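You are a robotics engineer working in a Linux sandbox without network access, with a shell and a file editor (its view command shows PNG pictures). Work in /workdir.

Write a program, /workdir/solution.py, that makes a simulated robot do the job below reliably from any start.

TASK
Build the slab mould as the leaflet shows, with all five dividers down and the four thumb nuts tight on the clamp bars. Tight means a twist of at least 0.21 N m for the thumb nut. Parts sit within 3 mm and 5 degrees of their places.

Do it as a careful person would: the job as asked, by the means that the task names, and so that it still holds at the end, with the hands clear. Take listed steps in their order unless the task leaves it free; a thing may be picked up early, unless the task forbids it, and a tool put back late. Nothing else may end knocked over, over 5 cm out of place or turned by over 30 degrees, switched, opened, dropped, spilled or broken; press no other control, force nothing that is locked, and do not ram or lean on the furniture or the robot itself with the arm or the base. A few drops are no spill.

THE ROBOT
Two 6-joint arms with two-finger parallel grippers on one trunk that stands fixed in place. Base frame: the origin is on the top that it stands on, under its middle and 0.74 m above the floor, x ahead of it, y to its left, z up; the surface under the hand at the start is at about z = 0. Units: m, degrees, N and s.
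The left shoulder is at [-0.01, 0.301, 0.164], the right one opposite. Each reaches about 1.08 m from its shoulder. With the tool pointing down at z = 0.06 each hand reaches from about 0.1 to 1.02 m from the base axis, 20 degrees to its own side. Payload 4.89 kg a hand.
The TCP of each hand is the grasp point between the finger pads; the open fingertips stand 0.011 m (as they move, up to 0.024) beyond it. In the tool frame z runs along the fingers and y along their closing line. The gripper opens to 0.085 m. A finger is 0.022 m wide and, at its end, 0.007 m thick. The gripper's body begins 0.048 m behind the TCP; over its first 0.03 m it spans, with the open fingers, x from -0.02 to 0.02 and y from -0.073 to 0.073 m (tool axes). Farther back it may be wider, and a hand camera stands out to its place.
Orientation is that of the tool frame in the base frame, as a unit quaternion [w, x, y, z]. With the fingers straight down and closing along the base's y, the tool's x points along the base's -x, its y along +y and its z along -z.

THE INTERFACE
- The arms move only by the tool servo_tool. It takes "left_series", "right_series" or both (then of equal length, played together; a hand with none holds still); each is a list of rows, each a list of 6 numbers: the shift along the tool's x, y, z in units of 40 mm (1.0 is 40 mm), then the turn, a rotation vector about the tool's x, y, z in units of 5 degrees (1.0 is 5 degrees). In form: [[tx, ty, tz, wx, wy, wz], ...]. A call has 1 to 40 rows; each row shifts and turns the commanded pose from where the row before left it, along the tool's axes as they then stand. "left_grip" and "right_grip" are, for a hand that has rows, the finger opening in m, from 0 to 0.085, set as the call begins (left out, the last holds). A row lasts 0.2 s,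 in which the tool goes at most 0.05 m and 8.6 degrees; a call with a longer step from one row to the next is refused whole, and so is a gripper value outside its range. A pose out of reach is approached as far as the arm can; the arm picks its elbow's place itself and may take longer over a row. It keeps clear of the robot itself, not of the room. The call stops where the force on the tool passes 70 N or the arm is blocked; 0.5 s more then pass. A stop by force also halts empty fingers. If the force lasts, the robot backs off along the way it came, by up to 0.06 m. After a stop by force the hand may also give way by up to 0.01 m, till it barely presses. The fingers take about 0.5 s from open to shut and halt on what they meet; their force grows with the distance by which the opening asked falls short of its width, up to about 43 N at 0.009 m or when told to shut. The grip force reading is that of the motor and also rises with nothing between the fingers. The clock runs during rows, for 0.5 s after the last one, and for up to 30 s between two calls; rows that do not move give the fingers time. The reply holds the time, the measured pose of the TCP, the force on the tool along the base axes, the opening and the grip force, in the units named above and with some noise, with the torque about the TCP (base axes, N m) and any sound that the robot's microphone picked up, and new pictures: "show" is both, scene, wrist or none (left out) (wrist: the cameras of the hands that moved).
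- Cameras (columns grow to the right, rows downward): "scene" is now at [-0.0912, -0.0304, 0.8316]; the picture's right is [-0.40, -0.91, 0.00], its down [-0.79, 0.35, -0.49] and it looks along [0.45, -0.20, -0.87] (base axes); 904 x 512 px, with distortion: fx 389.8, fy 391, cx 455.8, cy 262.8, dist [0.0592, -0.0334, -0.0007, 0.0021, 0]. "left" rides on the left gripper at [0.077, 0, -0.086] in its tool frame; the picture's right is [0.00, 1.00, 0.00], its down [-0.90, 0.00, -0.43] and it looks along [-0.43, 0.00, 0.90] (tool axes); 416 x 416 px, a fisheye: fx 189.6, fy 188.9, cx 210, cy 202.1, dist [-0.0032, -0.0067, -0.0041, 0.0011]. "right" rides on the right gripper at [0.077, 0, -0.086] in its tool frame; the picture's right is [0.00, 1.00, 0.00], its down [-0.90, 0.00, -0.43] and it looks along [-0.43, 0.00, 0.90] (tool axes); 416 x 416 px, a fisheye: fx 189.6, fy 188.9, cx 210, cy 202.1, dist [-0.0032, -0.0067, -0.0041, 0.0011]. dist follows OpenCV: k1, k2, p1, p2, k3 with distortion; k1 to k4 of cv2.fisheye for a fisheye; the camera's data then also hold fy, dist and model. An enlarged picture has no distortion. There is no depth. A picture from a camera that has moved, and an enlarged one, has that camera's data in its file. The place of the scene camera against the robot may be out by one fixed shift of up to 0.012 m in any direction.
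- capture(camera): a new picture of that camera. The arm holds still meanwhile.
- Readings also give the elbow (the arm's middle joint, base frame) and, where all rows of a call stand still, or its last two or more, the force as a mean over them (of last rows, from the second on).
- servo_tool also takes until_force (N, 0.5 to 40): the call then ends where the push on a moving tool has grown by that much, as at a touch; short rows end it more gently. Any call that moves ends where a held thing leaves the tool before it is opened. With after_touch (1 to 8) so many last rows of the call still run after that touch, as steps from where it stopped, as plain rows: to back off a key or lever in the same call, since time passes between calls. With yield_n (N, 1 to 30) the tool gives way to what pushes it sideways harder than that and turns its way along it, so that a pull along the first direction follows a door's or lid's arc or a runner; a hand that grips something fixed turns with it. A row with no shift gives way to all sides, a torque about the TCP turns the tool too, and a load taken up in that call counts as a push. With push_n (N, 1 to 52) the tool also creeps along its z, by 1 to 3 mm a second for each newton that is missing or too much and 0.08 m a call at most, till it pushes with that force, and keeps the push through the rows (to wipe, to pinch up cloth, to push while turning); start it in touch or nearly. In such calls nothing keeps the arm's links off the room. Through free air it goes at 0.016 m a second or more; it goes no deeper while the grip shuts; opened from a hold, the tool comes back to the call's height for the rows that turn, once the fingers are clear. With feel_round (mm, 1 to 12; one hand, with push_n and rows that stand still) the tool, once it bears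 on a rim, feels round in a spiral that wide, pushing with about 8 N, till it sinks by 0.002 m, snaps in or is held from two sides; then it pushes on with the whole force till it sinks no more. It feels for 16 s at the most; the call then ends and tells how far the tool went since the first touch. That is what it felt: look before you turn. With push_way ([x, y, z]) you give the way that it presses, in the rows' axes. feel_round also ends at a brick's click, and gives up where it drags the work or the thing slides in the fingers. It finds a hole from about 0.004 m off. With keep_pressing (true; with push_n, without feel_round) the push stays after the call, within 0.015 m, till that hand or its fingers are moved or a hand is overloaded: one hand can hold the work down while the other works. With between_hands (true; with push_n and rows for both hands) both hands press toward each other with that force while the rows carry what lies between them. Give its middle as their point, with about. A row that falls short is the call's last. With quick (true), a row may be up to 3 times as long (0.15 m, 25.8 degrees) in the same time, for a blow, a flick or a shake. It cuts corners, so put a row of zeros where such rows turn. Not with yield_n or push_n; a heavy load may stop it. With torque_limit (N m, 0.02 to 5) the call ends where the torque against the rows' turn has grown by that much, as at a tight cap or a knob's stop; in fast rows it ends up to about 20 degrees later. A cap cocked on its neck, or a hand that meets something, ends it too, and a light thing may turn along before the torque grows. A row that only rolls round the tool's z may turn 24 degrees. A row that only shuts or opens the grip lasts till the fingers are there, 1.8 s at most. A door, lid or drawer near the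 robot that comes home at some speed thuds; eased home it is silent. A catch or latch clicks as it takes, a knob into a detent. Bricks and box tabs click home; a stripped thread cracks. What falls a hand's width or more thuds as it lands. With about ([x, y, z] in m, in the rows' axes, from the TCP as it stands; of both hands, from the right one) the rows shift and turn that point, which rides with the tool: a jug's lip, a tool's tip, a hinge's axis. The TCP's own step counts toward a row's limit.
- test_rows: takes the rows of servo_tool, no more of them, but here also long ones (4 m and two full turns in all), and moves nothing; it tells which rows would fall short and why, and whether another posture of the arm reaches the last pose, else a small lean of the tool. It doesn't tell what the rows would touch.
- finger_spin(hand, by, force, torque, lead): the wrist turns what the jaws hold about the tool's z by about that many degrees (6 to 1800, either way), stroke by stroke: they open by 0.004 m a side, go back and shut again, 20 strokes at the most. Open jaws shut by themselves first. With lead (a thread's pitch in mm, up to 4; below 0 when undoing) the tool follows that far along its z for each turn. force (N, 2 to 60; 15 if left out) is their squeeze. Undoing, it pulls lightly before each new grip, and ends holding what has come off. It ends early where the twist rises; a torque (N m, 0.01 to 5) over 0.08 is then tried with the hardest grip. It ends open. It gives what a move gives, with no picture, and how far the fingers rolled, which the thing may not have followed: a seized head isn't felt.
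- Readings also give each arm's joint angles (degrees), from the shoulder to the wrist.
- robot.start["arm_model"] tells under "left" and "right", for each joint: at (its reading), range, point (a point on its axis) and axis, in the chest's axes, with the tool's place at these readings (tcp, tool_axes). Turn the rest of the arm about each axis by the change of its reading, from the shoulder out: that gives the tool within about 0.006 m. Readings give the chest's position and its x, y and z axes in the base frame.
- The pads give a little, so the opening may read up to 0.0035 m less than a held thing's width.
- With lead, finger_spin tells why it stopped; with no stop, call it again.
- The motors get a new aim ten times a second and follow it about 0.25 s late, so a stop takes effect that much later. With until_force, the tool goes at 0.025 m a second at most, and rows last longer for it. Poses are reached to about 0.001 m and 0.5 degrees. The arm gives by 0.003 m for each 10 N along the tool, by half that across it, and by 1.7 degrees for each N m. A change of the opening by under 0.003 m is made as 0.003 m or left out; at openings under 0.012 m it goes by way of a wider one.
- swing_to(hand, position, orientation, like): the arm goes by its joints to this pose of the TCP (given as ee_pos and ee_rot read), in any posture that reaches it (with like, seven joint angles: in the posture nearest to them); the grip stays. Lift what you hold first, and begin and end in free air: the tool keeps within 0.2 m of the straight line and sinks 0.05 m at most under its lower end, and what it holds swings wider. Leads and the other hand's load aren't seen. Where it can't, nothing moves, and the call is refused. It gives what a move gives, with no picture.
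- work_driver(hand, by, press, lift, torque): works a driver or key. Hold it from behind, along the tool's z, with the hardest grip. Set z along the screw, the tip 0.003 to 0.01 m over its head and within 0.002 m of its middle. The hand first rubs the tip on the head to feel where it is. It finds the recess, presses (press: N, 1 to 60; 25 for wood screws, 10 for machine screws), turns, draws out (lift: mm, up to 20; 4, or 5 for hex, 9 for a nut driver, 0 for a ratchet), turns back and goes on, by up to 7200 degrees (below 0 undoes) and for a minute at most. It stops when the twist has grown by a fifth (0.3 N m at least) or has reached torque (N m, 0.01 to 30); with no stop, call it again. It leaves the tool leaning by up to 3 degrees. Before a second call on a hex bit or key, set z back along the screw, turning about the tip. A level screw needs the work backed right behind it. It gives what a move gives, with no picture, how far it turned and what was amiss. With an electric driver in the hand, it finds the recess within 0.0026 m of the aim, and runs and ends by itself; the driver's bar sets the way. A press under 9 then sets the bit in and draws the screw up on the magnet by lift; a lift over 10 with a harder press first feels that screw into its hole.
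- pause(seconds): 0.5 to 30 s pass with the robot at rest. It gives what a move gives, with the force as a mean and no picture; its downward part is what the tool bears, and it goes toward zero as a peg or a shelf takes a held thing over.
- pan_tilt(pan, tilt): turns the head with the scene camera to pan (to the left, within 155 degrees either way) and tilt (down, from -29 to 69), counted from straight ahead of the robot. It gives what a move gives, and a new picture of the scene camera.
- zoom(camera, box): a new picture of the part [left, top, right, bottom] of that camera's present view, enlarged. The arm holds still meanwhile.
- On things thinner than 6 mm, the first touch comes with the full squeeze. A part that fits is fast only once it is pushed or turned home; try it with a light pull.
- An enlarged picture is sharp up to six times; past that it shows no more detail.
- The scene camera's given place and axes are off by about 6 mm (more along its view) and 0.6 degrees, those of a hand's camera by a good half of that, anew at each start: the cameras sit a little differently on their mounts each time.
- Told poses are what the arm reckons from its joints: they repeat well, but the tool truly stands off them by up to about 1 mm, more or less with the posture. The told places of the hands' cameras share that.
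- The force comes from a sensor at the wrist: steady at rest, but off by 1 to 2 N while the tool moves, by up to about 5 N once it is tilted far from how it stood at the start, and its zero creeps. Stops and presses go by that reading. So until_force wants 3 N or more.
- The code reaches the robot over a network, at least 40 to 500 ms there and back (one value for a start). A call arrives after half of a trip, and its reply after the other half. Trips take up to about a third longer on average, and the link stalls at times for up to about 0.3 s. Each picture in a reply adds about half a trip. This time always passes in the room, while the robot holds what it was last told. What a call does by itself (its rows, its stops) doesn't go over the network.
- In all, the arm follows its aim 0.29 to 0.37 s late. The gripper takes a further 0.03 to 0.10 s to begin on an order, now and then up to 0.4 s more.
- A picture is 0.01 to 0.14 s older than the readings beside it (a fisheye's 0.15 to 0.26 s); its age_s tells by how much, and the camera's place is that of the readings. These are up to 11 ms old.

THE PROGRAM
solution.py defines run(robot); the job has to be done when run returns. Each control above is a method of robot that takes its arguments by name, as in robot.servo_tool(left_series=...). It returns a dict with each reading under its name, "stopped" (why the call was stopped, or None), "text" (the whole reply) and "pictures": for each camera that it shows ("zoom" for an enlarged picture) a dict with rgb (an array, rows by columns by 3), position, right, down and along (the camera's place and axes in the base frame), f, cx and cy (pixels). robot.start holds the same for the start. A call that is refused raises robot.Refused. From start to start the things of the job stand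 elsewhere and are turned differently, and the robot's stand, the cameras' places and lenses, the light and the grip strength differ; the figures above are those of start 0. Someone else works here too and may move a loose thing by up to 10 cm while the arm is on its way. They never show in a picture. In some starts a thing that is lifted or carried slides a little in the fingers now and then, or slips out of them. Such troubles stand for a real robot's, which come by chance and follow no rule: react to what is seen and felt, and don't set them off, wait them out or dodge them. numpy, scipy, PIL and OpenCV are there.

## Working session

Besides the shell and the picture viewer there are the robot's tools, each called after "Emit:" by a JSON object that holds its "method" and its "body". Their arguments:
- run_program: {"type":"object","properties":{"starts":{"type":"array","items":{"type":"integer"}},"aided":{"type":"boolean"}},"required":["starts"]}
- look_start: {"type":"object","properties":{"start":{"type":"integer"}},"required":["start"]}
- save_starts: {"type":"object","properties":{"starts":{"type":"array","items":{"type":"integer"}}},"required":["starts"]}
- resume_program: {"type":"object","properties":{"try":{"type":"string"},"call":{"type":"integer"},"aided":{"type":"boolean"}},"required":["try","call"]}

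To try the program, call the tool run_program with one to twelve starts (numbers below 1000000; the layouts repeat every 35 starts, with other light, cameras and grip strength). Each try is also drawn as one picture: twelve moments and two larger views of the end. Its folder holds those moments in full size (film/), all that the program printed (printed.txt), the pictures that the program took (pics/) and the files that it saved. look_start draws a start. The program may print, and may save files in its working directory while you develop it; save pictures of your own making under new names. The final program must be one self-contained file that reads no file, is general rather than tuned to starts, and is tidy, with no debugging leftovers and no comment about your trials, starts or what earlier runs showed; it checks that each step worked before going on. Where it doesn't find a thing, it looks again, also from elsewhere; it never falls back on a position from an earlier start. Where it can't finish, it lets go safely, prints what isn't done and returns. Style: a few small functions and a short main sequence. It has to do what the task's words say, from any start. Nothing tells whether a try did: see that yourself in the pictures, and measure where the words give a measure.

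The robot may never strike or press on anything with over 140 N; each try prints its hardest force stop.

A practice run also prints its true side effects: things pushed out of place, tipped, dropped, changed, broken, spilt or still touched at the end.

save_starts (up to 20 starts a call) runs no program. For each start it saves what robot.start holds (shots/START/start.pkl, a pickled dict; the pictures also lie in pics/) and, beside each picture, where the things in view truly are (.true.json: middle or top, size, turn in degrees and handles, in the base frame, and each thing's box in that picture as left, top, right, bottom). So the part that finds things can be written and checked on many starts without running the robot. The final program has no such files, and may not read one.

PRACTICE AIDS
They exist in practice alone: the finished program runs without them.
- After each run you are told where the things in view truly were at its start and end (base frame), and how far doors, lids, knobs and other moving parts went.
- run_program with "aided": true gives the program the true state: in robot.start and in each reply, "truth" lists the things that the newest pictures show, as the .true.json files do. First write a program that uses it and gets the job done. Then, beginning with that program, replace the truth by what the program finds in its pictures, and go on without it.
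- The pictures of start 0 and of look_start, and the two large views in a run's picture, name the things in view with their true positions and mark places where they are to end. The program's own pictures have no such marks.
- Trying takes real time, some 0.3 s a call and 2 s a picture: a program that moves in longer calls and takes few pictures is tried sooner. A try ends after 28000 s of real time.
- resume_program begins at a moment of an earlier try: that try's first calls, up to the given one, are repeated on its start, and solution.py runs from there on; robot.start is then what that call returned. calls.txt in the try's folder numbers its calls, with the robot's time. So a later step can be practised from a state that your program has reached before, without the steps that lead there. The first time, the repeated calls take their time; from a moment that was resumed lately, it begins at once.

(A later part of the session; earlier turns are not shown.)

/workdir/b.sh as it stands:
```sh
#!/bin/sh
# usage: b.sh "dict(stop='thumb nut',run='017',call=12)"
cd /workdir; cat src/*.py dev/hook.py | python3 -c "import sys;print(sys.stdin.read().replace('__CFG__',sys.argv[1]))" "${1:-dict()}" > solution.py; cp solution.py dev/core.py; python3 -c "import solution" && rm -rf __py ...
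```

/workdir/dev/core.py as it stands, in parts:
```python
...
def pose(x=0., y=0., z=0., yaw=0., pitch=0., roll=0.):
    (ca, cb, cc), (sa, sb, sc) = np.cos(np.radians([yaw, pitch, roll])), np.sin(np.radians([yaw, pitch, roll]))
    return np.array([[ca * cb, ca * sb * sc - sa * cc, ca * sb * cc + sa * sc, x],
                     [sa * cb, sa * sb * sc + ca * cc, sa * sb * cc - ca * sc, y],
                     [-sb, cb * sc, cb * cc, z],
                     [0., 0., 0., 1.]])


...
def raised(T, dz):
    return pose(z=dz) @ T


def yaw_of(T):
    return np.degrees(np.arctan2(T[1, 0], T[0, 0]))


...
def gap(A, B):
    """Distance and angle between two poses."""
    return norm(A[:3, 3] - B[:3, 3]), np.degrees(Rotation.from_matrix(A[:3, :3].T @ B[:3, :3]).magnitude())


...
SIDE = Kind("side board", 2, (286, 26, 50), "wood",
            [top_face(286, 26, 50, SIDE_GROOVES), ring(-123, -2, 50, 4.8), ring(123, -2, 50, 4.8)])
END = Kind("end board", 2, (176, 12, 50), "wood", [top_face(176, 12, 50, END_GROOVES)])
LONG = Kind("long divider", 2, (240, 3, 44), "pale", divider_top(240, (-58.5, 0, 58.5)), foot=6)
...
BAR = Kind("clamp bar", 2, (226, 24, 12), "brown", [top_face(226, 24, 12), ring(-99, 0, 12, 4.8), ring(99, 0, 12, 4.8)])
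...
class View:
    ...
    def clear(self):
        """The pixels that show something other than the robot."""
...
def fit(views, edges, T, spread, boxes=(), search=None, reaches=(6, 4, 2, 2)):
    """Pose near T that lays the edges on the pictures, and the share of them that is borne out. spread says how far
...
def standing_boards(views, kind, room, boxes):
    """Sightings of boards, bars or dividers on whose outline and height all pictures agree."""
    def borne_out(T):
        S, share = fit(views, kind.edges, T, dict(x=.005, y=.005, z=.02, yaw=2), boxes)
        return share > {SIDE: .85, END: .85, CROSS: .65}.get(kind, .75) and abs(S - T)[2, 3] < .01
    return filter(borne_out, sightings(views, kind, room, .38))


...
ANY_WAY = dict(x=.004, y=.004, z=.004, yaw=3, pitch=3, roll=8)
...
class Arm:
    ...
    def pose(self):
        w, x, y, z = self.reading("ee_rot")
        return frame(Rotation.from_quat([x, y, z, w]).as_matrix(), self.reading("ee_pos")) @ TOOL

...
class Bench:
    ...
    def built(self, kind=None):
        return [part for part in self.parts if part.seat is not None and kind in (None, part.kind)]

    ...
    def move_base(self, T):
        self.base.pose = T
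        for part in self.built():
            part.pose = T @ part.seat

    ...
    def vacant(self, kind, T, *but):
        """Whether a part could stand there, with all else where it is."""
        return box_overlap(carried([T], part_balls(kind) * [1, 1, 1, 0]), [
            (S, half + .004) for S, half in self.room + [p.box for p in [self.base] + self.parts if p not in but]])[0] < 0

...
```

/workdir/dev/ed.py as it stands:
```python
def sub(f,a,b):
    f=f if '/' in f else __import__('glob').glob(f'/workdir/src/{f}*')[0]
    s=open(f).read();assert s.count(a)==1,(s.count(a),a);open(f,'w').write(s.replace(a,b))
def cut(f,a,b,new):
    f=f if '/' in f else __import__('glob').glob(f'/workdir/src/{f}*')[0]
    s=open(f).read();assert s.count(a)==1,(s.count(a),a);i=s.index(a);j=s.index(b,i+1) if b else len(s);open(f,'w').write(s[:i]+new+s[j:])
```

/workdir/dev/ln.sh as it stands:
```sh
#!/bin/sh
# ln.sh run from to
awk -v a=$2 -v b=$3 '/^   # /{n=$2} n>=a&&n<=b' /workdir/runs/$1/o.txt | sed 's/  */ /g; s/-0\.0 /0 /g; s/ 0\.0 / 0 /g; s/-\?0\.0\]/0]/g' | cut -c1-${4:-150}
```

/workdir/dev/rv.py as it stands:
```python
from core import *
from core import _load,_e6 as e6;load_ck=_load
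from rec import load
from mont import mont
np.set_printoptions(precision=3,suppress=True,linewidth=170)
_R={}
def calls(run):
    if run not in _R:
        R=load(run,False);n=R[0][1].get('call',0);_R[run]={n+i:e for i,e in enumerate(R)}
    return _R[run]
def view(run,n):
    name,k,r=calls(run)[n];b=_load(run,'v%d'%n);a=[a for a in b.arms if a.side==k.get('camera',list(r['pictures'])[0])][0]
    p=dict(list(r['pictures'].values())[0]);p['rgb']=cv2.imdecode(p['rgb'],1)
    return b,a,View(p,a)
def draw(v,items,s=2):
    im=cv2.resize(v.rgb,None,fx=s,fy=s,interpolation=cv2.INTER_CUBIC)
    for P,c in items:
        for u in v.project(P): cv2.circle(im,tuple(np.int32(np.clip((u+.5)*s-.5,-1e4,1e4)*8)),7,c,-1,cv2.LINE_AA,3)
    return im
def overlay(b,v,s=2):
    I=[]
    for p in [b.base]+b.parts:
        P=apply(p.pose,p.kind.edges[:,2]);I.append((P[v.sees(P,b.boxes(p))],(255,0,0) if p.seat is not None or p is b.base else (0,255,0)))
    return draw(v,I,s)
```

```bash
cd /workdir/dev; python3 - <<'E'
from ed import sub
sub('35','''            self.move_base(T)
            for part in self.built(SIDE) + self.built(END) + self.built(LONG):
''','''            self.move_base(T)
            boards = self.built(SIDE) + self.built(END) + self.built(LONG)
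            for part in boards:
''')
sub('35','''            self.move_base(raised(T, -T[2, 3]))
        return share
''','''            offset = sum(part.seat[0, 3] for part in self.built(SIDE)) / 2 * (not self.built(BAR))
            drift = pose(offset - np.clip(offset, -.0015, .0015))    # the side boards have no more play on the studs
            for part in boards:
                part.seat = inv(drift) @ part.seat
            self.move_base(raised(T, -T[2, 3]) @ drift)
        return share
''')
E
cd ..; ./b.sh; cd dev; cat > st1.py <<'E'
from rv import *
import glob,re,rv
for r in sorted(glob.glob('/workdir/runs/04[0-8]_*')):
    L=open(r+'/o.txt').read().split('\n');run=r.split('/')[-1]
    for i,l in enumerate(L):
        if re.match(r'> recover (long|cross)',l):
            ns=[]
            for m in L[i+1:]:
                if m.startswith('   #') and 'LOOK' in m: ns.append(int(m.split()[1]))
                if len(ns)==5: break
            res=next((m for m in L[i+1:] if 'cands' in m or 'found' in m),'')
            try: V=[view(run,n) for n in ns]
            except Exception as e: print(run,ns,repr(e)[:50]);continue
            b=V[-1][0];views=[v for _,_,v in V]
            part=[p for p in b.lost if p.kind.name in l][0];kind=part.kind.standing
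            near=pose(*part.pose[:2,3],0,yaw_of(part.pose))
            boxes=[box for box in b.boxes() if box is not b.rack.get(part)]
            out=[]
            for T in standing_boards(views,kind,b.room,boxes):
                if gap(T,near)[0]<.03:
                    S,s=fit(views,kind.edges,T,dict(ANY_WAY,roll=.1),boxes);out.append('sb %.2f%s'%(s,e6(S)))
            S,s=fit(views,kind.edges,near,dict(x=.005,y=.005,z=.002,yaw=2),boxes)
            print(run,ns[0],part.kind.name[:2],part.kind is kind,e6(part.pose),'fit %.2f'%s,e6(S),out,' '.join(res.split())[:36])
    rv._R.clear()
E
time python3 st1.py
```

```text
045_start37 255 cr True [323.7 -354.3 125.0 | 3.3 -0.1 -0.1] fit 0.71 [322.8 -355.6 5.7 | 3.3 0.0 0.0] ['sb 0.72[322.6 -355.5 7.1 | 3.3 0.1 0.0]'] cands 0.65[ 323. -354. 8.] t1 0.65[ 
045_start79 316 cr True [343.5 -681.6 124.4 | 4.7 0.1 -0.1] fit 0.87 [347.3 -682.0 6.3 | 4.7 0.0 0.0] ['sb 0.84[347.2 -682.1 7.1 | 4.6 0.4 0.0]'] found cross divider [174. 3. 44.] Fa
048_start143 290 lo True [268.2 -15.2 0.0 | -90.1 0.0 0.0] fit 0.22 [262.3 -8.6 2.3 | -87.9 0.0 0.0] [] cands 0.86[300. 247. 3.] t91 0.40[23
048_start143 322 lo False [290.0 266.1 125.4 | 30.1 -0.5 -0.0] fit 0.15 [291.3 272.9 -0.7 | 29.8 0.0 0.0] [] cands 0.95[304. 242. 3.] t91 0.95[30
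048_start143 358 lo True [450.0 300.0 0.0 | 0.0 0.0 0.0] fit 0.77 [454.9 295.9 0.5 | -0.3 0.0 0.0] [] cands 0.56[559. 215. 2.] t82 0.56[55
048_start143 450 lo True [449.4 295.8 125.3 | -0.3 -0.1 0.0] fit 0.75 [454.9 295.2 1.2 | -0.5 0.0 0.0] [] found long divider [240. 3. 44.] Fal
048_start143 516 lo True [295.9 -17.4 16.0 | -90.4 0.0 0.0] fit 0.54 [298.2 -17.1 -1.0 | -89.4 0.0 0.0] [] cands 0.76[298. -18. 43.] t90 0.74[2
048_start143 547 lo False [200.0 200.0 0.0 | 180.0 0.0 0.0] fit 0.21 [205.6 194.6 2.9 | -179.5 0.0 0.0] [] cands 0.96[203. 225. 2.] t88 0.96[20
048_start143 566 lo False [202.5 202.9 1.2 | 179.6 0.0 2.0] fit 0.51 [207.4 203.0 -30.7 | 179.3 0.0 0.0] [] cands 0.96[203. 203. 1.] t87 0.96[20
048_start143 585 lo False [203.0 180.6 1.1 | 179.3 0.1 3.1] fit 0.24 [208.9 171.7 1.4 | 179.6 0.0 0.0] [] cands 0.96[204. 203. 2.] t89 0.96[20
048_start143 604 lo False [203.1 180.8 0.6 | 178.6 0.1 1.5] fit 0.14 [208.9 177.0 1.4 | 177.7 0.0 0.0] [] cands 0.96[204. 199. 2.] t88 0.96[20
048_start143 623 lo False [203.1 177.2 0.9 | 178.1 0.0 1.6] fit 0.20 [210.0 178.7 -0.7 | 179.0 0.0 0.0] [] cands 0.90[203. 184. 2.] t88 0.90[20
048_start143 640 lo False [203.2 187.4 0.8 | -178.7 0.1 1.9] fit 0.10 [210.4 184.6 1.2 | -178.1 0.0 0.0] [] cands 0.96[203. 209. 2.] t89 0.96[20
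048_start143 675 lo True [200.0 200.0 0.0 | 0.0 0.0 0.0] fit 0.75 [198.3 196.4 2.4 | 0.1 0.0 0.0] [] cands 0.59[198. 198. 3.] t2 0.58[198
048_start145 241 lo True [305.0 -527.5 124.8 | -3.9 0.0 0.6] fit 0.94 [305.3 -528.0 5.8 | -4.0 0.0 0.0] ['sb 0.75[305.2 -528.5 7.1 | -3.9 -0.0 0.0]'] cands 0.61[ 334. -268. 17.] t91 0.60
048_start145 341 lo True [307.8 -494.4 125.1 | -3.6 -0.2 0.1] fit 0.72 [307.3 -495.7 7.4 | -3.9 0.0 0.0] [] cands 0.57[ 308. -495. 7.] t1 0.57[ 
real	0m25.965s
user	0m33.141s
sys	0m5.038s
```

```bash
cd /workdir/dev; python3 - <<'E'
from ed import sub
sub('55','''def seek_board(bench, views, part, least=.64):
''','''def standing_under(views, kind, near, boxes):
    """The pose of a divider that stands right under a place, if close pictures show one."""
    close = [view for view in views if norm((view.camera - near)[:2, 3]) < .16]
    T, share = fit(close, kind.edges, pose(*near[:2, 3], 0, yaw_of(near)), dict(x=.005, y=.005, z=.002, yaw=2), boxes)
    if kind.foot and len(close) > 3 and share > .68 and -.003 < T[2, 3] < kind.foot + .003:
        yield T


def seek_board(bench, views, part, least=.64):
''')
sub('55','''    for T in filter(lambda T: bench.vacant(kind, T), standing_boards(views, kind, bench.room, boxes)):
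''','''    for T in standing_under(views, kind, near, boxes):
        if bench.vacant(kind, T):
            return [T]
    for T in filter(lambda T: bench.vacant(kind, T), standing_boards(views, kind, bench.room, boxes)):
''')
E
cd ..; ./b.sh; cd dev; cat > st2.py <<'E'
from rv import *
import glob,re,rv
for r in sorted(glob.glob('/workdir/runs/0[34]*_*')):
    try: L=open(r+'/o.txt').read().split('\n')
    except OSError: continue
    run=r.split('/')[-1]
    for i,l in enumerate(L):
        if re.match(r'> recover (long|cross)',l):
            ns=[]
            for m in L[i+1:]:
                if m.startswith('   #') and 'LOOK' in m: ns.append(int(m.split()[1]))
                if len(ns)==5: break
            res=next((m for m in L[i+1:] if 'cands' in m or 'found' in m),'')
            try:
                V=[view(run,n) for n in ns]
                b=V[-1][0];views=[v for _,_,v in V]
                part=[p for p in b.lost if p.kind.name in l][0];kind=part.kind.standing
                boxes=[box for box in b.boxes() if box is not b.rack.get(part)]
                print(run,ns[0],part.kind.name[:2],e6(part.pose),[(e6(T),bool(b.vacant(kind,T))) for T in standing_under(views,kind,part.pose,boxes)],' '.join(res.split())[:36])
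            except Exception as e: print(run,ns[:1],repr(e)[:50]);continue
    rv._R.clear()
E
time python3 st2.py; ./ln.sh 048_start143 545 640 150 | grep -v "LOOK\|zoom\|grip=0.085" | head -70
```

```text
034_start20 274 lo [232.0 -557.1 125.6 | -5.3 0.1 0.0] [('[232.1 -557.8 6.9 | -5.5 0.0 0.0]', True)] cands 0.61[-149. -749. 23.] t133 0.5
034_start20 334 lo [347.7 498.5 21.0 | 89.3 6.8 -3.0] [] cands 0.75[370. 499. 24.] t93 0.75[3
034_start20 337 lo [347.7 498.5 21.0 | 89.3 6.8 -3.0] [] cands
034_start20 374 lo [407.0 476.1 9.6 | -90.5 -3.3 14.0] [] cands 0.76[381. 492. 14.] t93 0.70[2
034_start20 376 lo [359.3 492.9 12.2 | 90.2 -0.8 2.8] [] cands 0.78[337. 494. 14.] t89 0.77[3
034_start20 378 lo [359.3 492.9 12.2 | 90.2 -0.8 2.8] [] cands 0.80[407. 476. 10.] t14 0.70[3
034_start20 380 lo [342.3 444.3 7.1 | -89.7 1.7 6.5] [] cands 0.73[381. 493. 13.] t87 0.72[3
034_start20 385 lo [315.3 462.9 3.5 | 90.0 0.4 6.5] [] cands 0.69[338. 462. 6.] t84 0.68[38
034_start20 397 lo [315.3 462.9 3.5 | 90.0 0.4 6.5] [] cands 0.66[194. 492. 15.] t80 0.66[2
034_start20 409 lo [360.3 464.5 11.2 | -89.4 1.6 0.9] [] cands 0.67[371. 465. 16.] t92 0.67[3
034_start20 415 lo [349.2 463.9 11.3 | 90.0 -1.9 3.7] [] cands 0.67[338. 464. 12.] t89 0.62[3
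034_start20 421 lo [349.1 493.2 15.1 | 90.3 -0.3 -2.8] [] cands 0.67[371. 464. 11.] t86 0.62[3
034_start20 427 lo [343.0 443.2 12.7 | 91.2 -6.0 -2.8] [] cands 0.65[371. 493. 18.] t93 0.65[3
034_start20 432 lo [349.4 492.8 13.0 | 90.4 -0.8 -2.1] [] cands 0.80[382. 461. 15.] t93 0.79[3
034_start20 442 lo [349.4 498.2 26.0 | 90.0 8.1 -0.4] [] cands 0.64[371. 493. 15.] t92 0.64[3
034_start20 450 lo [409.5 477.0 6.7 | -89.7 0.4 17.7] [] cands 0.73[371. 498. 28.] t90 0.73[3
034_start20 452 lo [360.6 464.7 13.0 | 90.1 -1.3 1.5] [] cands 0.85[409. 477. 7.] t18 0.83[40
034_start20 463 lo [360.6 463.6 6.2 | 90.5 0.4 -3.8] [] cands 0.72[339. 493. 9.] t83 0.70[38
034_start20 468 lo [360.1 464.6 12.6 | -89.4 1.3 -1.2] [] cands 0.72[382. 464. 9.] t94 0.71[38
034_start20 472 lo [342.4 445.4 12.3 | -89.4 3.2 -1.2] [] cands 0.68[338. 464. 15.] t91 0.66[3
034_start20 477 lo [349.1 492.8 14.8 | 90.4 -0.3 -2.9] [] cands 0.69[338. 463. 14.] t91 0.69[3
034_start20 489 lo [342.7 444.2 12.9 | -89.3 5.4 1.3] [] cands 0.66[371. 493. 17.] t93 0.66[3
034_start20 494 lo [349.0 464.2 15.3 | 90.3 -1.4 -3.0] [] cands 0.80[338. 462. 14.] t89 0.68[1
034_start20 501 lo [349.2 464.8 13.9 | 90.3 -1.4 -3.5] [] cands 0.66[371. 464. 18.] t93 0.65[3
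034_start20 507 lo [342.3 445.8 13.5 | 91.0 -2.6 -3.5] [] cands 0.67[371. 465. 17.] t94 0.66[3
034_start20 512 lo [342.3 445.8 13.5 | 91.0 -2.6 -3.5] [] cands 0.85[382. 464. 16.] t94 0.68[1
034_start20 521 lo [342.3 445.8 13.5 | 91.0 -2.6 -3.5] [] cands 0.63[371. 465. 17.] t94 0.63[3
034_start20 554 lo [360.4 464.3 11.3 | -89.5 2.0 0.1] [] cands 0.69[382. 464. 13.] t90 0.60[2
034_start20 559 lo [360.3 464.7 11.8 | 90.4 -1.4 -1.8] [] cands 0.74[338. 464. 13.] t90 0.71[3
034_start20 565 lo [360.3 464.7 11.8 | 90.4 -1.4 -1.8] [] cands 0.76[382. 465. 14.] t92 0.66[2
034_start20 570 lo [343.4 445.2 6.3 | -89.6 0.7 8.8] [] cands 0.66[339. 463. 4.] t81 0.65[33
034_start20 585 lo [349.8 497.4 24.0 | 90.2 6.9 -2.1] [] cands 0.72[371. 465. 17.] t93 0.66[3
034_start20 590 lo [408.4 477.2 9.7 | -90.7 -2.8 17.7] [] cands 0.74[338. 492. 8.] t84 0.67[19
034_start20 593 lo [408.4 477.2 9.7 | -90.7 -2.8 17.7] [] cands 0.70[372. 498. 26.] t92 0.68[3
034_start20 595 lo [360.4 464.5 12.6 | 90.4 -1.0 2.3] [] cands 0.84[409. 477. 7.] t18 0.84[40
034_start20 606 lo [360.3 464.6 12.7 | 90.5 -1.2 3.9] [] cands 0.76[382. 465. 13.] t88 0.76[3
034_start20 610 lo [360.1 463.7 13.0 | -89.6 2.3 -1.2] [] cands 0.73[382. 465. 13.] t86 0.67[1
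034_start20 615 lo [360.0 492.4 12.6 | -89.4 1.8 1.4] [] cands 0.64[338. 463. 15.] t91 0.64[3
034_start20 621 lo [343.3 443.8 11.9 | 90.6 -5.5 -2.8] [] cands 0.70[338. 492. 14.] t89 0.69[3
034_start20 626 lo [349.1 464.3 14.3 | 90.4 -1.2 -3.1] [] cands 0.85[383. 462. 14.] t93 0.80[3
034_start20 635 lo [349.1 464.3 14.3 | 90.4 -1.2 -3.1] [] cands 0.68[371. 464. 17.] t93 0.68[3
034_start20 640 lo [349.1 464.3 14.3 | 90.4 -1.2 -3.1] [] cands 0.62[371. 465. 17.] t93 0.58[3
034_start20 667 lo [342.6 446.0 10.9 | 90.7 -2.5 -1.9] [] cands 0.71[339. 464. 10.] t86 0.71[3
034_start20 679 lo [360.2 463.7 12.0 | 90.7 -1.8 -1.1] [] cands 0.70[382. 464. 13.] t92 0.69[3
034_start20 690 lo [360.7 464.2 11.3 | -89.5 1.5 2.1] [] cands 0.68[382. 464. 14.] t91 0.66[3
034_start20 695 lo [360.7 464.2 11.3 | -89.5 1.5 2.1] [] cands 0.67[339. 464. 12.] t88 0.65[2
034_start20 700 lo [360.7 464.2 11.3 | -89.5 1.5 2.1] [] cands 0.64[382. 464. 12.] t95 0.63[3
034_start20 734 lo [360.3 464.9 13.6 | 90.4 -0.3 3.6] [] cands 0.84[409. 473. 5.] t16 0.76[33
034_start20 745 lo [360.5 463.5 7.7 | 90.4 0.4 -0.3] [] cands 0.78[382. 465. 14.] t86 0.69[3
034_start20 749 lo [361.7 403.4 6.0 | -89.4 -0.4 7.9] [] cands 0.66[383. 464. 9.] t90 0.65[38
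034_start20 753 lo [361.7 403.4 6.0 | -89.4 -0.4 7.9] [] cands 0.71[339. 463. 4.] t82 0.67[29
034_start20 763 lo [361.7 403.4 6.0 | -89.4 -0.4 7.9] [] cands 0.61[383. 473. 12.] t88 0.61[3
034_start20 800 lo [342.7 488.6 10.2 | 91.1 -4.3 -2.4] [] cands 0.67[237. 491. 23.] t96 0.64[3
034_start20 805 lo [342.7 488.6 10.2 | 91.1 -4.3 -2.4] [] cands 0.79[383. 472. 13.] t92 0.76[3
034_start20 813 lo [342.7 488.6 10.2 | 91.1 -4.3 -2.4] [] cands
034_start20 840 lo [229.3 -590.0 124.7 | -5.4 -0.2 0.0] [('[229.0 -590.0 6.5 | -5.1 0.0 0.0]', True)] cands 0.48[ 230. -592. 49.] t110 0.4
034_start20 994 lo [349.1 -1.7 124.3 | 0.1 0.0 0.0] [('[349.6 -2.2 1.4 | -0.0 0.0 0.0]', True)] cands 0.63[ 467. -252. -5.] t79 0.62
034_start20 1042 lo [343.1 442.4 13.9 | -91.6 0.8 2.6] [] cands 0.70[328. 445. 13.] t84 0.70[3
034_start20 1053 lo [343.1 442.4 13.9 | -91.6 0.8 2.6] [] cands 0.69[321. 443. 14.] t87 0.69[3
034_start20 1064 lo [343.4 443.4 14.9 | -91.5 0.3 4.2] [] cands 0.67[193. 492. 18.] t83 0.67[1
034_start20 1077 lo [330.7 426.6 15.1 | -89.6 1.4 4.8] [] cands 0.70[326. 444. 15.] t85 0.70[3
034_start20 1089 lo [215.3 492.0 22.4 | 89.9 -1.1 1.4] [] cands 0.64[237. 492. 23.] t89 0.64[2
034_start20 1096 lo [403.1 452.8 6.5 | -91.2 0.6 17.5] [] cands 0.67[321. 474. 14.] t82 0.67[3
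034_start20 1100 lo [354.2 470.4 12.2 | -91.1 1.0 -0.9] [] cands 0.82[403. 453. 6.] t17 0.81[40
034_start20 1111 lo [354.2 470.4 12.2 | -91.1 1.0 -0.9] [] cands 0.82[351. -3. 0.] t3 0.82[351.
034_start20 1128 lo [353.6 441.6 11.5 | -91.1 2.3 2.3] [] cands 0.69[332. 441. 7.] t84 0.66[36
034_start20 1139 lo [353.6 441.6 11.5 | -91.1 2.3 2.3] [] cands 0.73[332. 442. 12.] t88 0.68[3
034_start20 1150 lo [401.3 447.5 1.7 | -90.8 1.5 8.3] [] cands 0.65[401. 447. 2.] t8 0.62[401
034_start20 1163 lo [342.7 443.2 13.4 | -91.3 0.7 3.1] [] cands 0.79[332. 471. 15.] t91 0.79[3
034_start20 1168 lo [342.7 443.2 13.4 | -91.3 0.7 3.1] [] cands 0.66[321. 444. 14.] t87 0.65[3
034_start20 1178 lo [342.4 442.2 14.1 | -91.2 2.2 5.1] [] cands 0.65[320. 443. 14.] t85 0.65[3
034_start20 1190 lo [336.2 424.2 7.2 | -91.1 0.3 6.3] [] cands 0.66[332. 442. 6.] t84 0.66[33
034_start20 1204 lo [336.2 424.2 7.2 | -91.1 0.3 6.3] [] cands 0.63[321. 443. 13.] t85 0.62[1
034_start20 1249 lo [337.7 442.0 14.4 | 86.1 -1.1 -2.9] [] cands 0.68[360. 440. 17.] t93 0.63[1
034_start20 1263 lo [350.3 440.4 14.4 | -94.9 0.5 3.3] [] cands 0.67[194. 463. 17.] t81 0.66[3
034_start20 1273 lo [350.3 440.4 14.4 | -94.9 0.5 3.3] [] cands 0.85[349. -4. -1.] t4 0.71[328
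034_start20 1286 lo [361.2 441.9 12.8 | -91.7 2.2 3.2] [] cands 0.71[237. 491. 23.] t98 0.70[3
034_start20 1291 lo [344.4 462.2 13.9 | 87.9 0.5 -4.0] [] cands 0.65[383. 443. 17.] t94 0.64[3
034_start20 1305 lo [344.4 462.2 13.9 | 87.9 0.5 -4.0] [] cands
034_start20 1331 lo [242.8 -558.0 124.6 | -5.3 -0.2 -0.1] [('[242.3 -558.7 6.8 | -5.5 0.0 0.0]', True)] cands 0.54[ 424. -379. 8.] t28 0.52[
034_start20 1453 lo [252.8 -559.8 125.3 | -5.7 0.2 -0.2] [('[252.2 -560.0 6.8 | -5.5 0.0 0.0]', True)] cands 0.59[ 426. -266. 3.] t60 0.54[
034_start20 1518 lo [377.8 426.9 12.3 | -94.7 1.7 4.0] [] cands 0.72[340. 448. 12.] t86 0.71[3
034_start20 1530 lo [369.0 442.7 7.1 | -92.8 -0.7 6.4] [] cands 0.69[347. 444. 6.] t84 0.67[39
034_start20 1542 lo [357.7 443.9 14.1 | -93.1 1.6 2.9] [] cands 0.65[336. 445. 15.] t87 0.63[2
034_start20 1548 lo [357.7 443.9 14.1 | -93.1 1.6 2.9] [] cands 0.63[347. 444. 6.] t84 0.63[34
034_start20 1603 lo [385.8 424.5 8.9 | -92.9 -1.1 2.3] [] cands 0.63[225. 462. -2.] t59 0.62[2
034_start20 1642 lo [375.2 470.9 11.0 | 89.3 -1.1 1.3] [] cands 0.67[397. 471. 12.] t89 0.62[3
034_start20 1648 lo [375.2 470.9 11.0 | 89.3 -1.1 1.3] [] cands 0.62[385. 443. 18.] t96 0.58[3
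034_start20 1685 lo [372.1 322.5 13.0 | -90.9 0.9 -2.0] [] cands 0.64[395. 366. 12.] t89 0.61[2
034_start20 1729 lo [373.2 367.5 12.0 | 88.5 -0.1 2.5] [] cands 0.62[395. 367. 13.] t88 0.62[3
034_start20 1788 lo [374.3 395.1 11.9 | -91.6 0.9 -0.3] [] cands 0.62[385. 395. 16.] t92 0.62[3
034_start20 1827 lo [374.1 394.9 11.9 | 88.5 -1.3 2.5] [] cands 0.64[194. 463. 15.] t79 0.63[1
034_start20 1871 lo [203.4 461.4 7.2 | 89.9 -1.6 8.2] [] cands 0.67[226. 492. 22.] t96 0.64[1
034_start32 270 cr [226.8 -704.5 125.5 | -14.1 -0.1 0.0] [] cands 0.60[ 218. -738. 50.] t115 0.5
034_start32 526 cr [210.6 -767.5 124.5 | -14.1 0.1 0.2] [('[210.1 -767.3 6.5 | -14.3 0.0 0.0]', True)] cands 0.25[ 211. -771. 33.] t2 0.17[
035_start20 371 cr [209.9 -688.6 124.8 | -5.0 0.0 0.0] [('[209.6 -688.2 6.6 | -5.2 0.0 0.0]', True)] found cross divider [174. 3. 44.] Fa
037_start58 183 lo [334.6 -420.4 123.4 | -26.6 0.2 -0.3] [] cands 0.90[ 316. -472. 3.] t91 0.90[
037_start58 219 lo [300.0 50.0 0.0 | -30.0 0.0 0.0] [('[299.0 50.1 0.3 | -30.0 0.0 0.0]', True)] cands 0.65[299. 50. -0.] t0 0.65[299
037_start69 1047 cr [253.6 -564.5 125.5 | -32.1 0.3 -0.1] [('[250.0 -564.6 1.5 | -32.1 0.0 0.0]', True)] found cross divider [174. 3. 44.] Fa
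045_start37 255 cr [323.7 -354.3 125.0 | 3.3 -0.1 -0.1] [('[322.8 -355.6 5.7 | 3.3 0.0 0.0]', True)] cands 0.65[ 323. -354. 8.] t1 0.65[ 
045_start79 316 cr [343.5 -681.6 124.4 | 4.7 0.1 -0.1] [('[347.3 -682.0 6.3 | 4.7 0.0 0.0]', True)] found cross divider [174. 3. 44.] Fa
048_start143 290 lo [268.2 -15.2 0.0 | -90.1 0.0 0.0] [] cands 0.86[300. 247. 3.] t91 0.40[23
048_start143 322 lo [290.0 266.1 125.4 | 30.1 -0.5 -0.0] [] cands 0.95[304. 242. 3.] t91 0.95[30
048_start143 358 lo [450.0 300.0 0.0 | 0.0 0.0 0.0] [('[454.9 295.9 0.5 | -0.3 0.0 0.0]', True)] cands 0.56[559. 215. 2.] t82 0.56[55
048_start143 450 lo [449.4 295.8 125.3 | -0.3 -0.1 0.0] [('[454.9 295.2 1.2 | -0.5 0.0 0.0]', True)] found long divider [240. 3. 44.] Fal
048_start143 516 lo [295.9 -17.4 16.0 | -90.4 0.0 0.0] [] cands 0.76[298. -18. 43.] t90 0.74[2
048_start143 547 lo [200.0 200.0 0.0 | 180.0 0.0 0.0] [] cands 0.96[203. 225. 2.] t88 0.96[20
048_start143 566 lo [202.5 202.9 1.2 | 179.6 0.0 2.0] [] cands 0.96[203. 203. 1.] t87 0.96[20
048_start143 585 lo [203.0 180.6 1.1 | 179.3 0.1 3.1] [] cands 0.96[204. 203. 2.] t89 0.96[20
048_start143 604 lo [203.1 180.8 0.6 | 178.6 0.1 1.5] [] cands 0.96[204. 199. 2.] t88 0.96[20
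048_start143 623 lo [203.1 177.2 0.9 | 178.1 0.0 1.6] [] cands 0.90[203. 184. 2.] t88 0.90[20
048_start143 640 lo [203.2 187.4 0.8 | -178.7 0.1 1.9] [] cands 0.96[203. 209. 2.] t89 0.96[20
048_start143 675 lo [200.0 200.0 0.0 | 0.0 0.0 0.0] [('[198.3 196.4 2.4 | 0.1 0.0 0.0]', True)] cands 0.59[198. 198. 3.] t2 0.58[198
048_start145 241 lo [305.0 -527.5 124.8 | -3.9 0.0 0.6] [('[305.3 -528.0 5.8 | -4.0 0.0 0.0]', True)] cands 0.61[ 334. -268. 17.] t91 0.60
048_start145 341 lo [307.8 -494.4 125.1 | -3.6 -0.2 0.1] [('[307.3 -495.7 7.4 | -3.9 0.0 0.0]', True)] cands 0.57[ 308. -495. 7.] t1 0.57[ 
 # 545 t1102 L 1 grip=0.06 [277.0 202.5 106.9 | -0.5 -0.2 0] F 0.4 0.9 -0.1 M -0.13 0.07 -0.04 w60.7 
===== long divider call 545 t 1101.9 cpu 240
> recover long divider[200.0 200.0 0 | 180.0 0 0]
 confirm thumb nut[395.1 217.0 0 | 0 0.0 0] 0.85
 cands 0.96[203. 225. 2.] t88 0.96[203. 225. 2.] t88 0.96[203. 225. 2.] t89 0.96[203. 225. 2.] t89 0.49[272. 138. 14.] t85
 found long divider [240. 44. 3.] False [202.5 202.9 1.2 | 179.6 0 2.0]
 TRUE None
> take grip 0.3 right long divider[202.5 202.9 1.2 | 179.6 0 2.0] hand[0.0 0 23.5 | 180.0 0 0] o58
 # 556 t1130 L 9 [163.8 138.3 619.6 | -50.3 0 0.1] F 0.5 1.1 0.1 M -0.13 0.09 -0.02 w85.1 
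 # 557 t1135 R 22 [201.0 206.1 108.8 | -0.3 -0.1 -2.1] F -1.0 -0.9 1.1 M 0.13 -0.14 -0.01 w27.1 
 # 558 t1136 R 2 grip=0.058 [201.1 204.6 63.5 | -0.3 -0.1 -2.1] F -1.2 -0.8 0.9 M 0.1 -0.16 -0.01 w58.0 
 # 559 t1139 R 1 until_force=6 [201.5 202.8 20.1 | -0.3 -0.1 -1.9] F -0.8 -0.3 1.9 M 0.07 -0.07 0 w58.0 STOP touch 
 # 561 t1142 R 1 grip=0.0 [202.2 203.8 26.1 | -0.5 -0.4 -2.1] F -1.69 1.77 11.89 M 0 -0.05 0 w7.1 
 # 562 t1143 R 1 grip=0.058 [202.1 203.7 26.4 | -0.5 -0.2 -2.1] F -1.28 -0.32 0.97 M 0.03 -0.22 -0.01 w58.0 
!! TROUBLE the fingers did not close on a long divider
> back_off
 # 563 t1149 R 3 until_force=15 [201.6 203.2 144.1 | -0.5 -0.2 -1.8] F -1.0 -0.6 0.3 M 0.09 -0.13 -0.01 w58.0 
===== long divider call 563 t 1149.1 cpu 254
> recover long divider[202.5 202.9 1.2 | 179.6 0 2.0]
 # 564 t1155 R 20 [318.2 -270.1 381.6 | 9.8 -0.4 0.1] F -0.3 0.1 1.0 M -0.03 -0.04 -0.03 w58.0 
 cands 0.96[203. 203. 1.] t87 0.96[203. 203. 1.] t87 0.96[203. 203. 1.] t87 0.96[203. 203. 1.] t87 0.96[203. 203. 1.] t87
 found long divider [240. 44. 3.] False [203.0 180.6 1.1 | 179.3 0.1 3.1]
 TRUE None
> take grip 1.1 right long divider[203.0 180.6 1.1 | 179.3 0.1 3.1] hand[-29.0 0 23.5 | 180.0 0 0] o58
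 # 575 t1181 L 9 [8.3 125.0 380.4 | -80.2 -0.4 0] F 0.8 1.0 -0.3 M -0.13 0.13 -0.01 w85.1 
 # 576 t1186 R 19 [230.6 186.1 110.0 | -0.9 0.1 -3.2] F -0.4 -0.8 0.8 M 0.1 -0.06 -0.01 w58.0 
 # 577 t1187 R 2 grip=0.058 [231.0 183.3 64.4 | -0.9 0.1 -3.1] F -0.6 -0.4 1.3 M 0.06 -0.09 -0.01 w58.0 
 # 578 t1190 R 1 until_force=6 [230.9 180.8 20.9 | -0.9 0.1 -3.0] F -0.7 -0.9 2.0 M 0.1 -0.07 -0.02 w58.0 STOP touch 
 # 580 t1192 R 1 grip=0.0 [231.9 182.1 26.2 | -0.9 -0.1 -3.0] F -1.59 0.2 10.74 M 0.08 -0.03 -0.03 w0.0 
 # 581 t1194 R 1 grip=0.058 [231.9 182.0 26.0 | -0.9 -0.1 -3.0] F -0.53 -0.68 1.23 M 0.09 -0.07 -0.01 w58.0 
!! TROUBLE the fingers did not close on a long divider
> back_off
 # 582 t1199 R 3 until_force=15 [231.0 180.7 144.9 | -0.9 -0.1 -3.0] F -0.5 -0.4 0.3 M 0.05 -0.05 -0.03 w58.0 
===== long divider call 582 t 1199.3 cpu 267
> recover long divider[203.0 180.6 1.1 | 179.3 0.1 3.1]
 # 583 t1204 R 19 [318.1 -269.8 381.1 | 10.0 -0.2 -0.1] F -1.0 -0.2 1.0 M 0 -0.14 -0.01 w58.0 
 cands 0.96[204. 203. 2.] t89 0.96[204. 203. 2.] t88 0.46[272. 138. 13.] t87 0.41[272. 133. -8.] t21 0.38[240. -8. 79.] t93
 found long divider [240. 44. 3.] False [203.1 180.8 0.6 | 178.6 0.1 1.5]
 TRUE None
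> take grip 1.4 right long divider[203.1 180.8 0.6 | 178.6 0.1 1.5] hand[-29.0 0 23.5 | 0 0.0 0] o51
 # 594 t1230 L 6 [8.0 125.4 379.5 | -80.2 0.1 0.3] F 1.0 1.0 -0.3 M -0.13 0.17 -0.04 w85.1 
 # 595 t1237 R 31 [231.3 182.8 109.2 | 178.5 0.1 1.7] F -0.6 -0.7 1.1 M 0.1 -0.09 0 w58.0 
 # 596 t1238 R 2 grip=0.051 [231.1 181.3 64.3 | 178.5 0.2 1.6] F -1.1 -0.7 0.5 M 0.1 -0.15 -0.01 w50.8 
 # 597 t1241 R 1 until_force=6 [231.3 180.3 21.3 | 178.5 0.1 1.4] F -0.8 -0.5 2.2 M 0.1 -0.07 0 w50.8 STOP touch 
 # 599 t1244 R 1 grip=0.0 [231.7 181.8 26.2 | 178.5 0.1 1.3] F -1.2 0.1 9.34 M 0.12 -0.01 -0.02 w0.0 
 # 600 t1245 R 1 grip=0.051 [231.6 181.5 25.7 | 178.5 0.1 1.4] F -0.57 -0.8 1.25 M 0.07 -0.12 -0.01 w50.8 
!! TROUBLE the fingers did not close on a long divider
> back_off
 # 601 t1251 R 3 until_force=15 [231.5 180.2 145.3 | 178.5 0.1 1.4] F -0.8 -0.7 0.3 M 0.08 -0.11 -0.01 w50.8 
===== long divider call 601 t 1250.9 cpu 280
> recover long divider[203.1 180.8 0.6 | 178.6 0.1 1.5]
 # 602 t1258 R 31 [318.5 -270.1 380.2 | 9.9 -0.2 0.2] F -0.2 -0.2 0.7 M 0.03 -0.03 -0.02 w50.8 
 confirm thumb nut[396.3 216.6 0 | 0 0.0 0] 0.93
 cands 0.96[204. 199. 2.] t88 0.96[204. 199. 2.] t88 0.96[204. 199. 2.] t88 0.96[204. 199. 2.] t88 0.96[204. 199. 2.] t88
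 found long divider [240. 44. 3.] False [203.1 177.2 0.9 | 178.1 0 1.6]
 TRUE None
> take grip 1.9 right long divider[203.1 177.2 0.9 | 178.1 0 1.6] hand[75.0 0 23.5 | 0 0.0 0] o58
 # 613 t1288 L 9 [269.0 55.0 618.8 | -40.2 0 0] F 0.6 1.0 -0.3 M -0.12 0.1 -0.04 w85.1 
 # 614 t1295 R 31 [127.1 182.2 109.7 | 177.9 0.1 1.6] F -0.7 -0.5 0.9 M 0.06 -0.09 0 w50.8 
 # 615 t1296 R 2 grip=0.058 [127.1 181.0 63.9 | 177.9 0.1 1.8] F -0.8 -0.8 1.3 M 0.12 -0.1 0 w58.0 
 # 616 t1299 R 2 until_force=6 [127.3 179.7 20.2 | 177.9 0.1 1.6] F -0.6 -0.5 1.5 M 0.16 -0.07 -0.03 w58.0 STOP touch 
 # 618 t1302 R 1 grip=0.0 [127.6 181.7 26.6 | 178.1 0.3 1.7] F -1.36 -0.11 11.43 M 0.06 -0.1 0 w0.0 STOP the held thing left the tool 
 # 619 t1303 R 1 grip=0.058 [127.6 181.7 26.2 | 178.1 0.3 1.7] F -0.79 -0.66 0.79 M 0.09 -0.11 -0.02 w58.0 
!! TROUBLE the fingers did not close on a long divider
> back_off
 # 620 t1309 R 3 until_force=15 [127.6 181.4 150.0 | 178.1 0.3 1.7] F -0.8 -0.6 0 M 0.08 -0.09 -0.02 w58.0 
===== long divider call 620 t 1308.6 cpu 296
> recover long divider[203.1 177.2 0.9 | 178.1 0 1.6]
 # 621 t1316 R 30 [318.9 -271.0 378.4 | 9.8 -0.3 0.3] F -0.7 -0.1 1.3 M 0.03 -0.07 -0.02 w58.0 
 cands 0.90[203. 184. 2.] t88 0.90[203. 184. 2.] t88 0.90[203. 184. 2.] t88 0.90[203. 184. 2.] t88 0.90[203. 184. 2.] t88
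real	0m15.438s
user	0m10.492s
sys	0m3.883s
```

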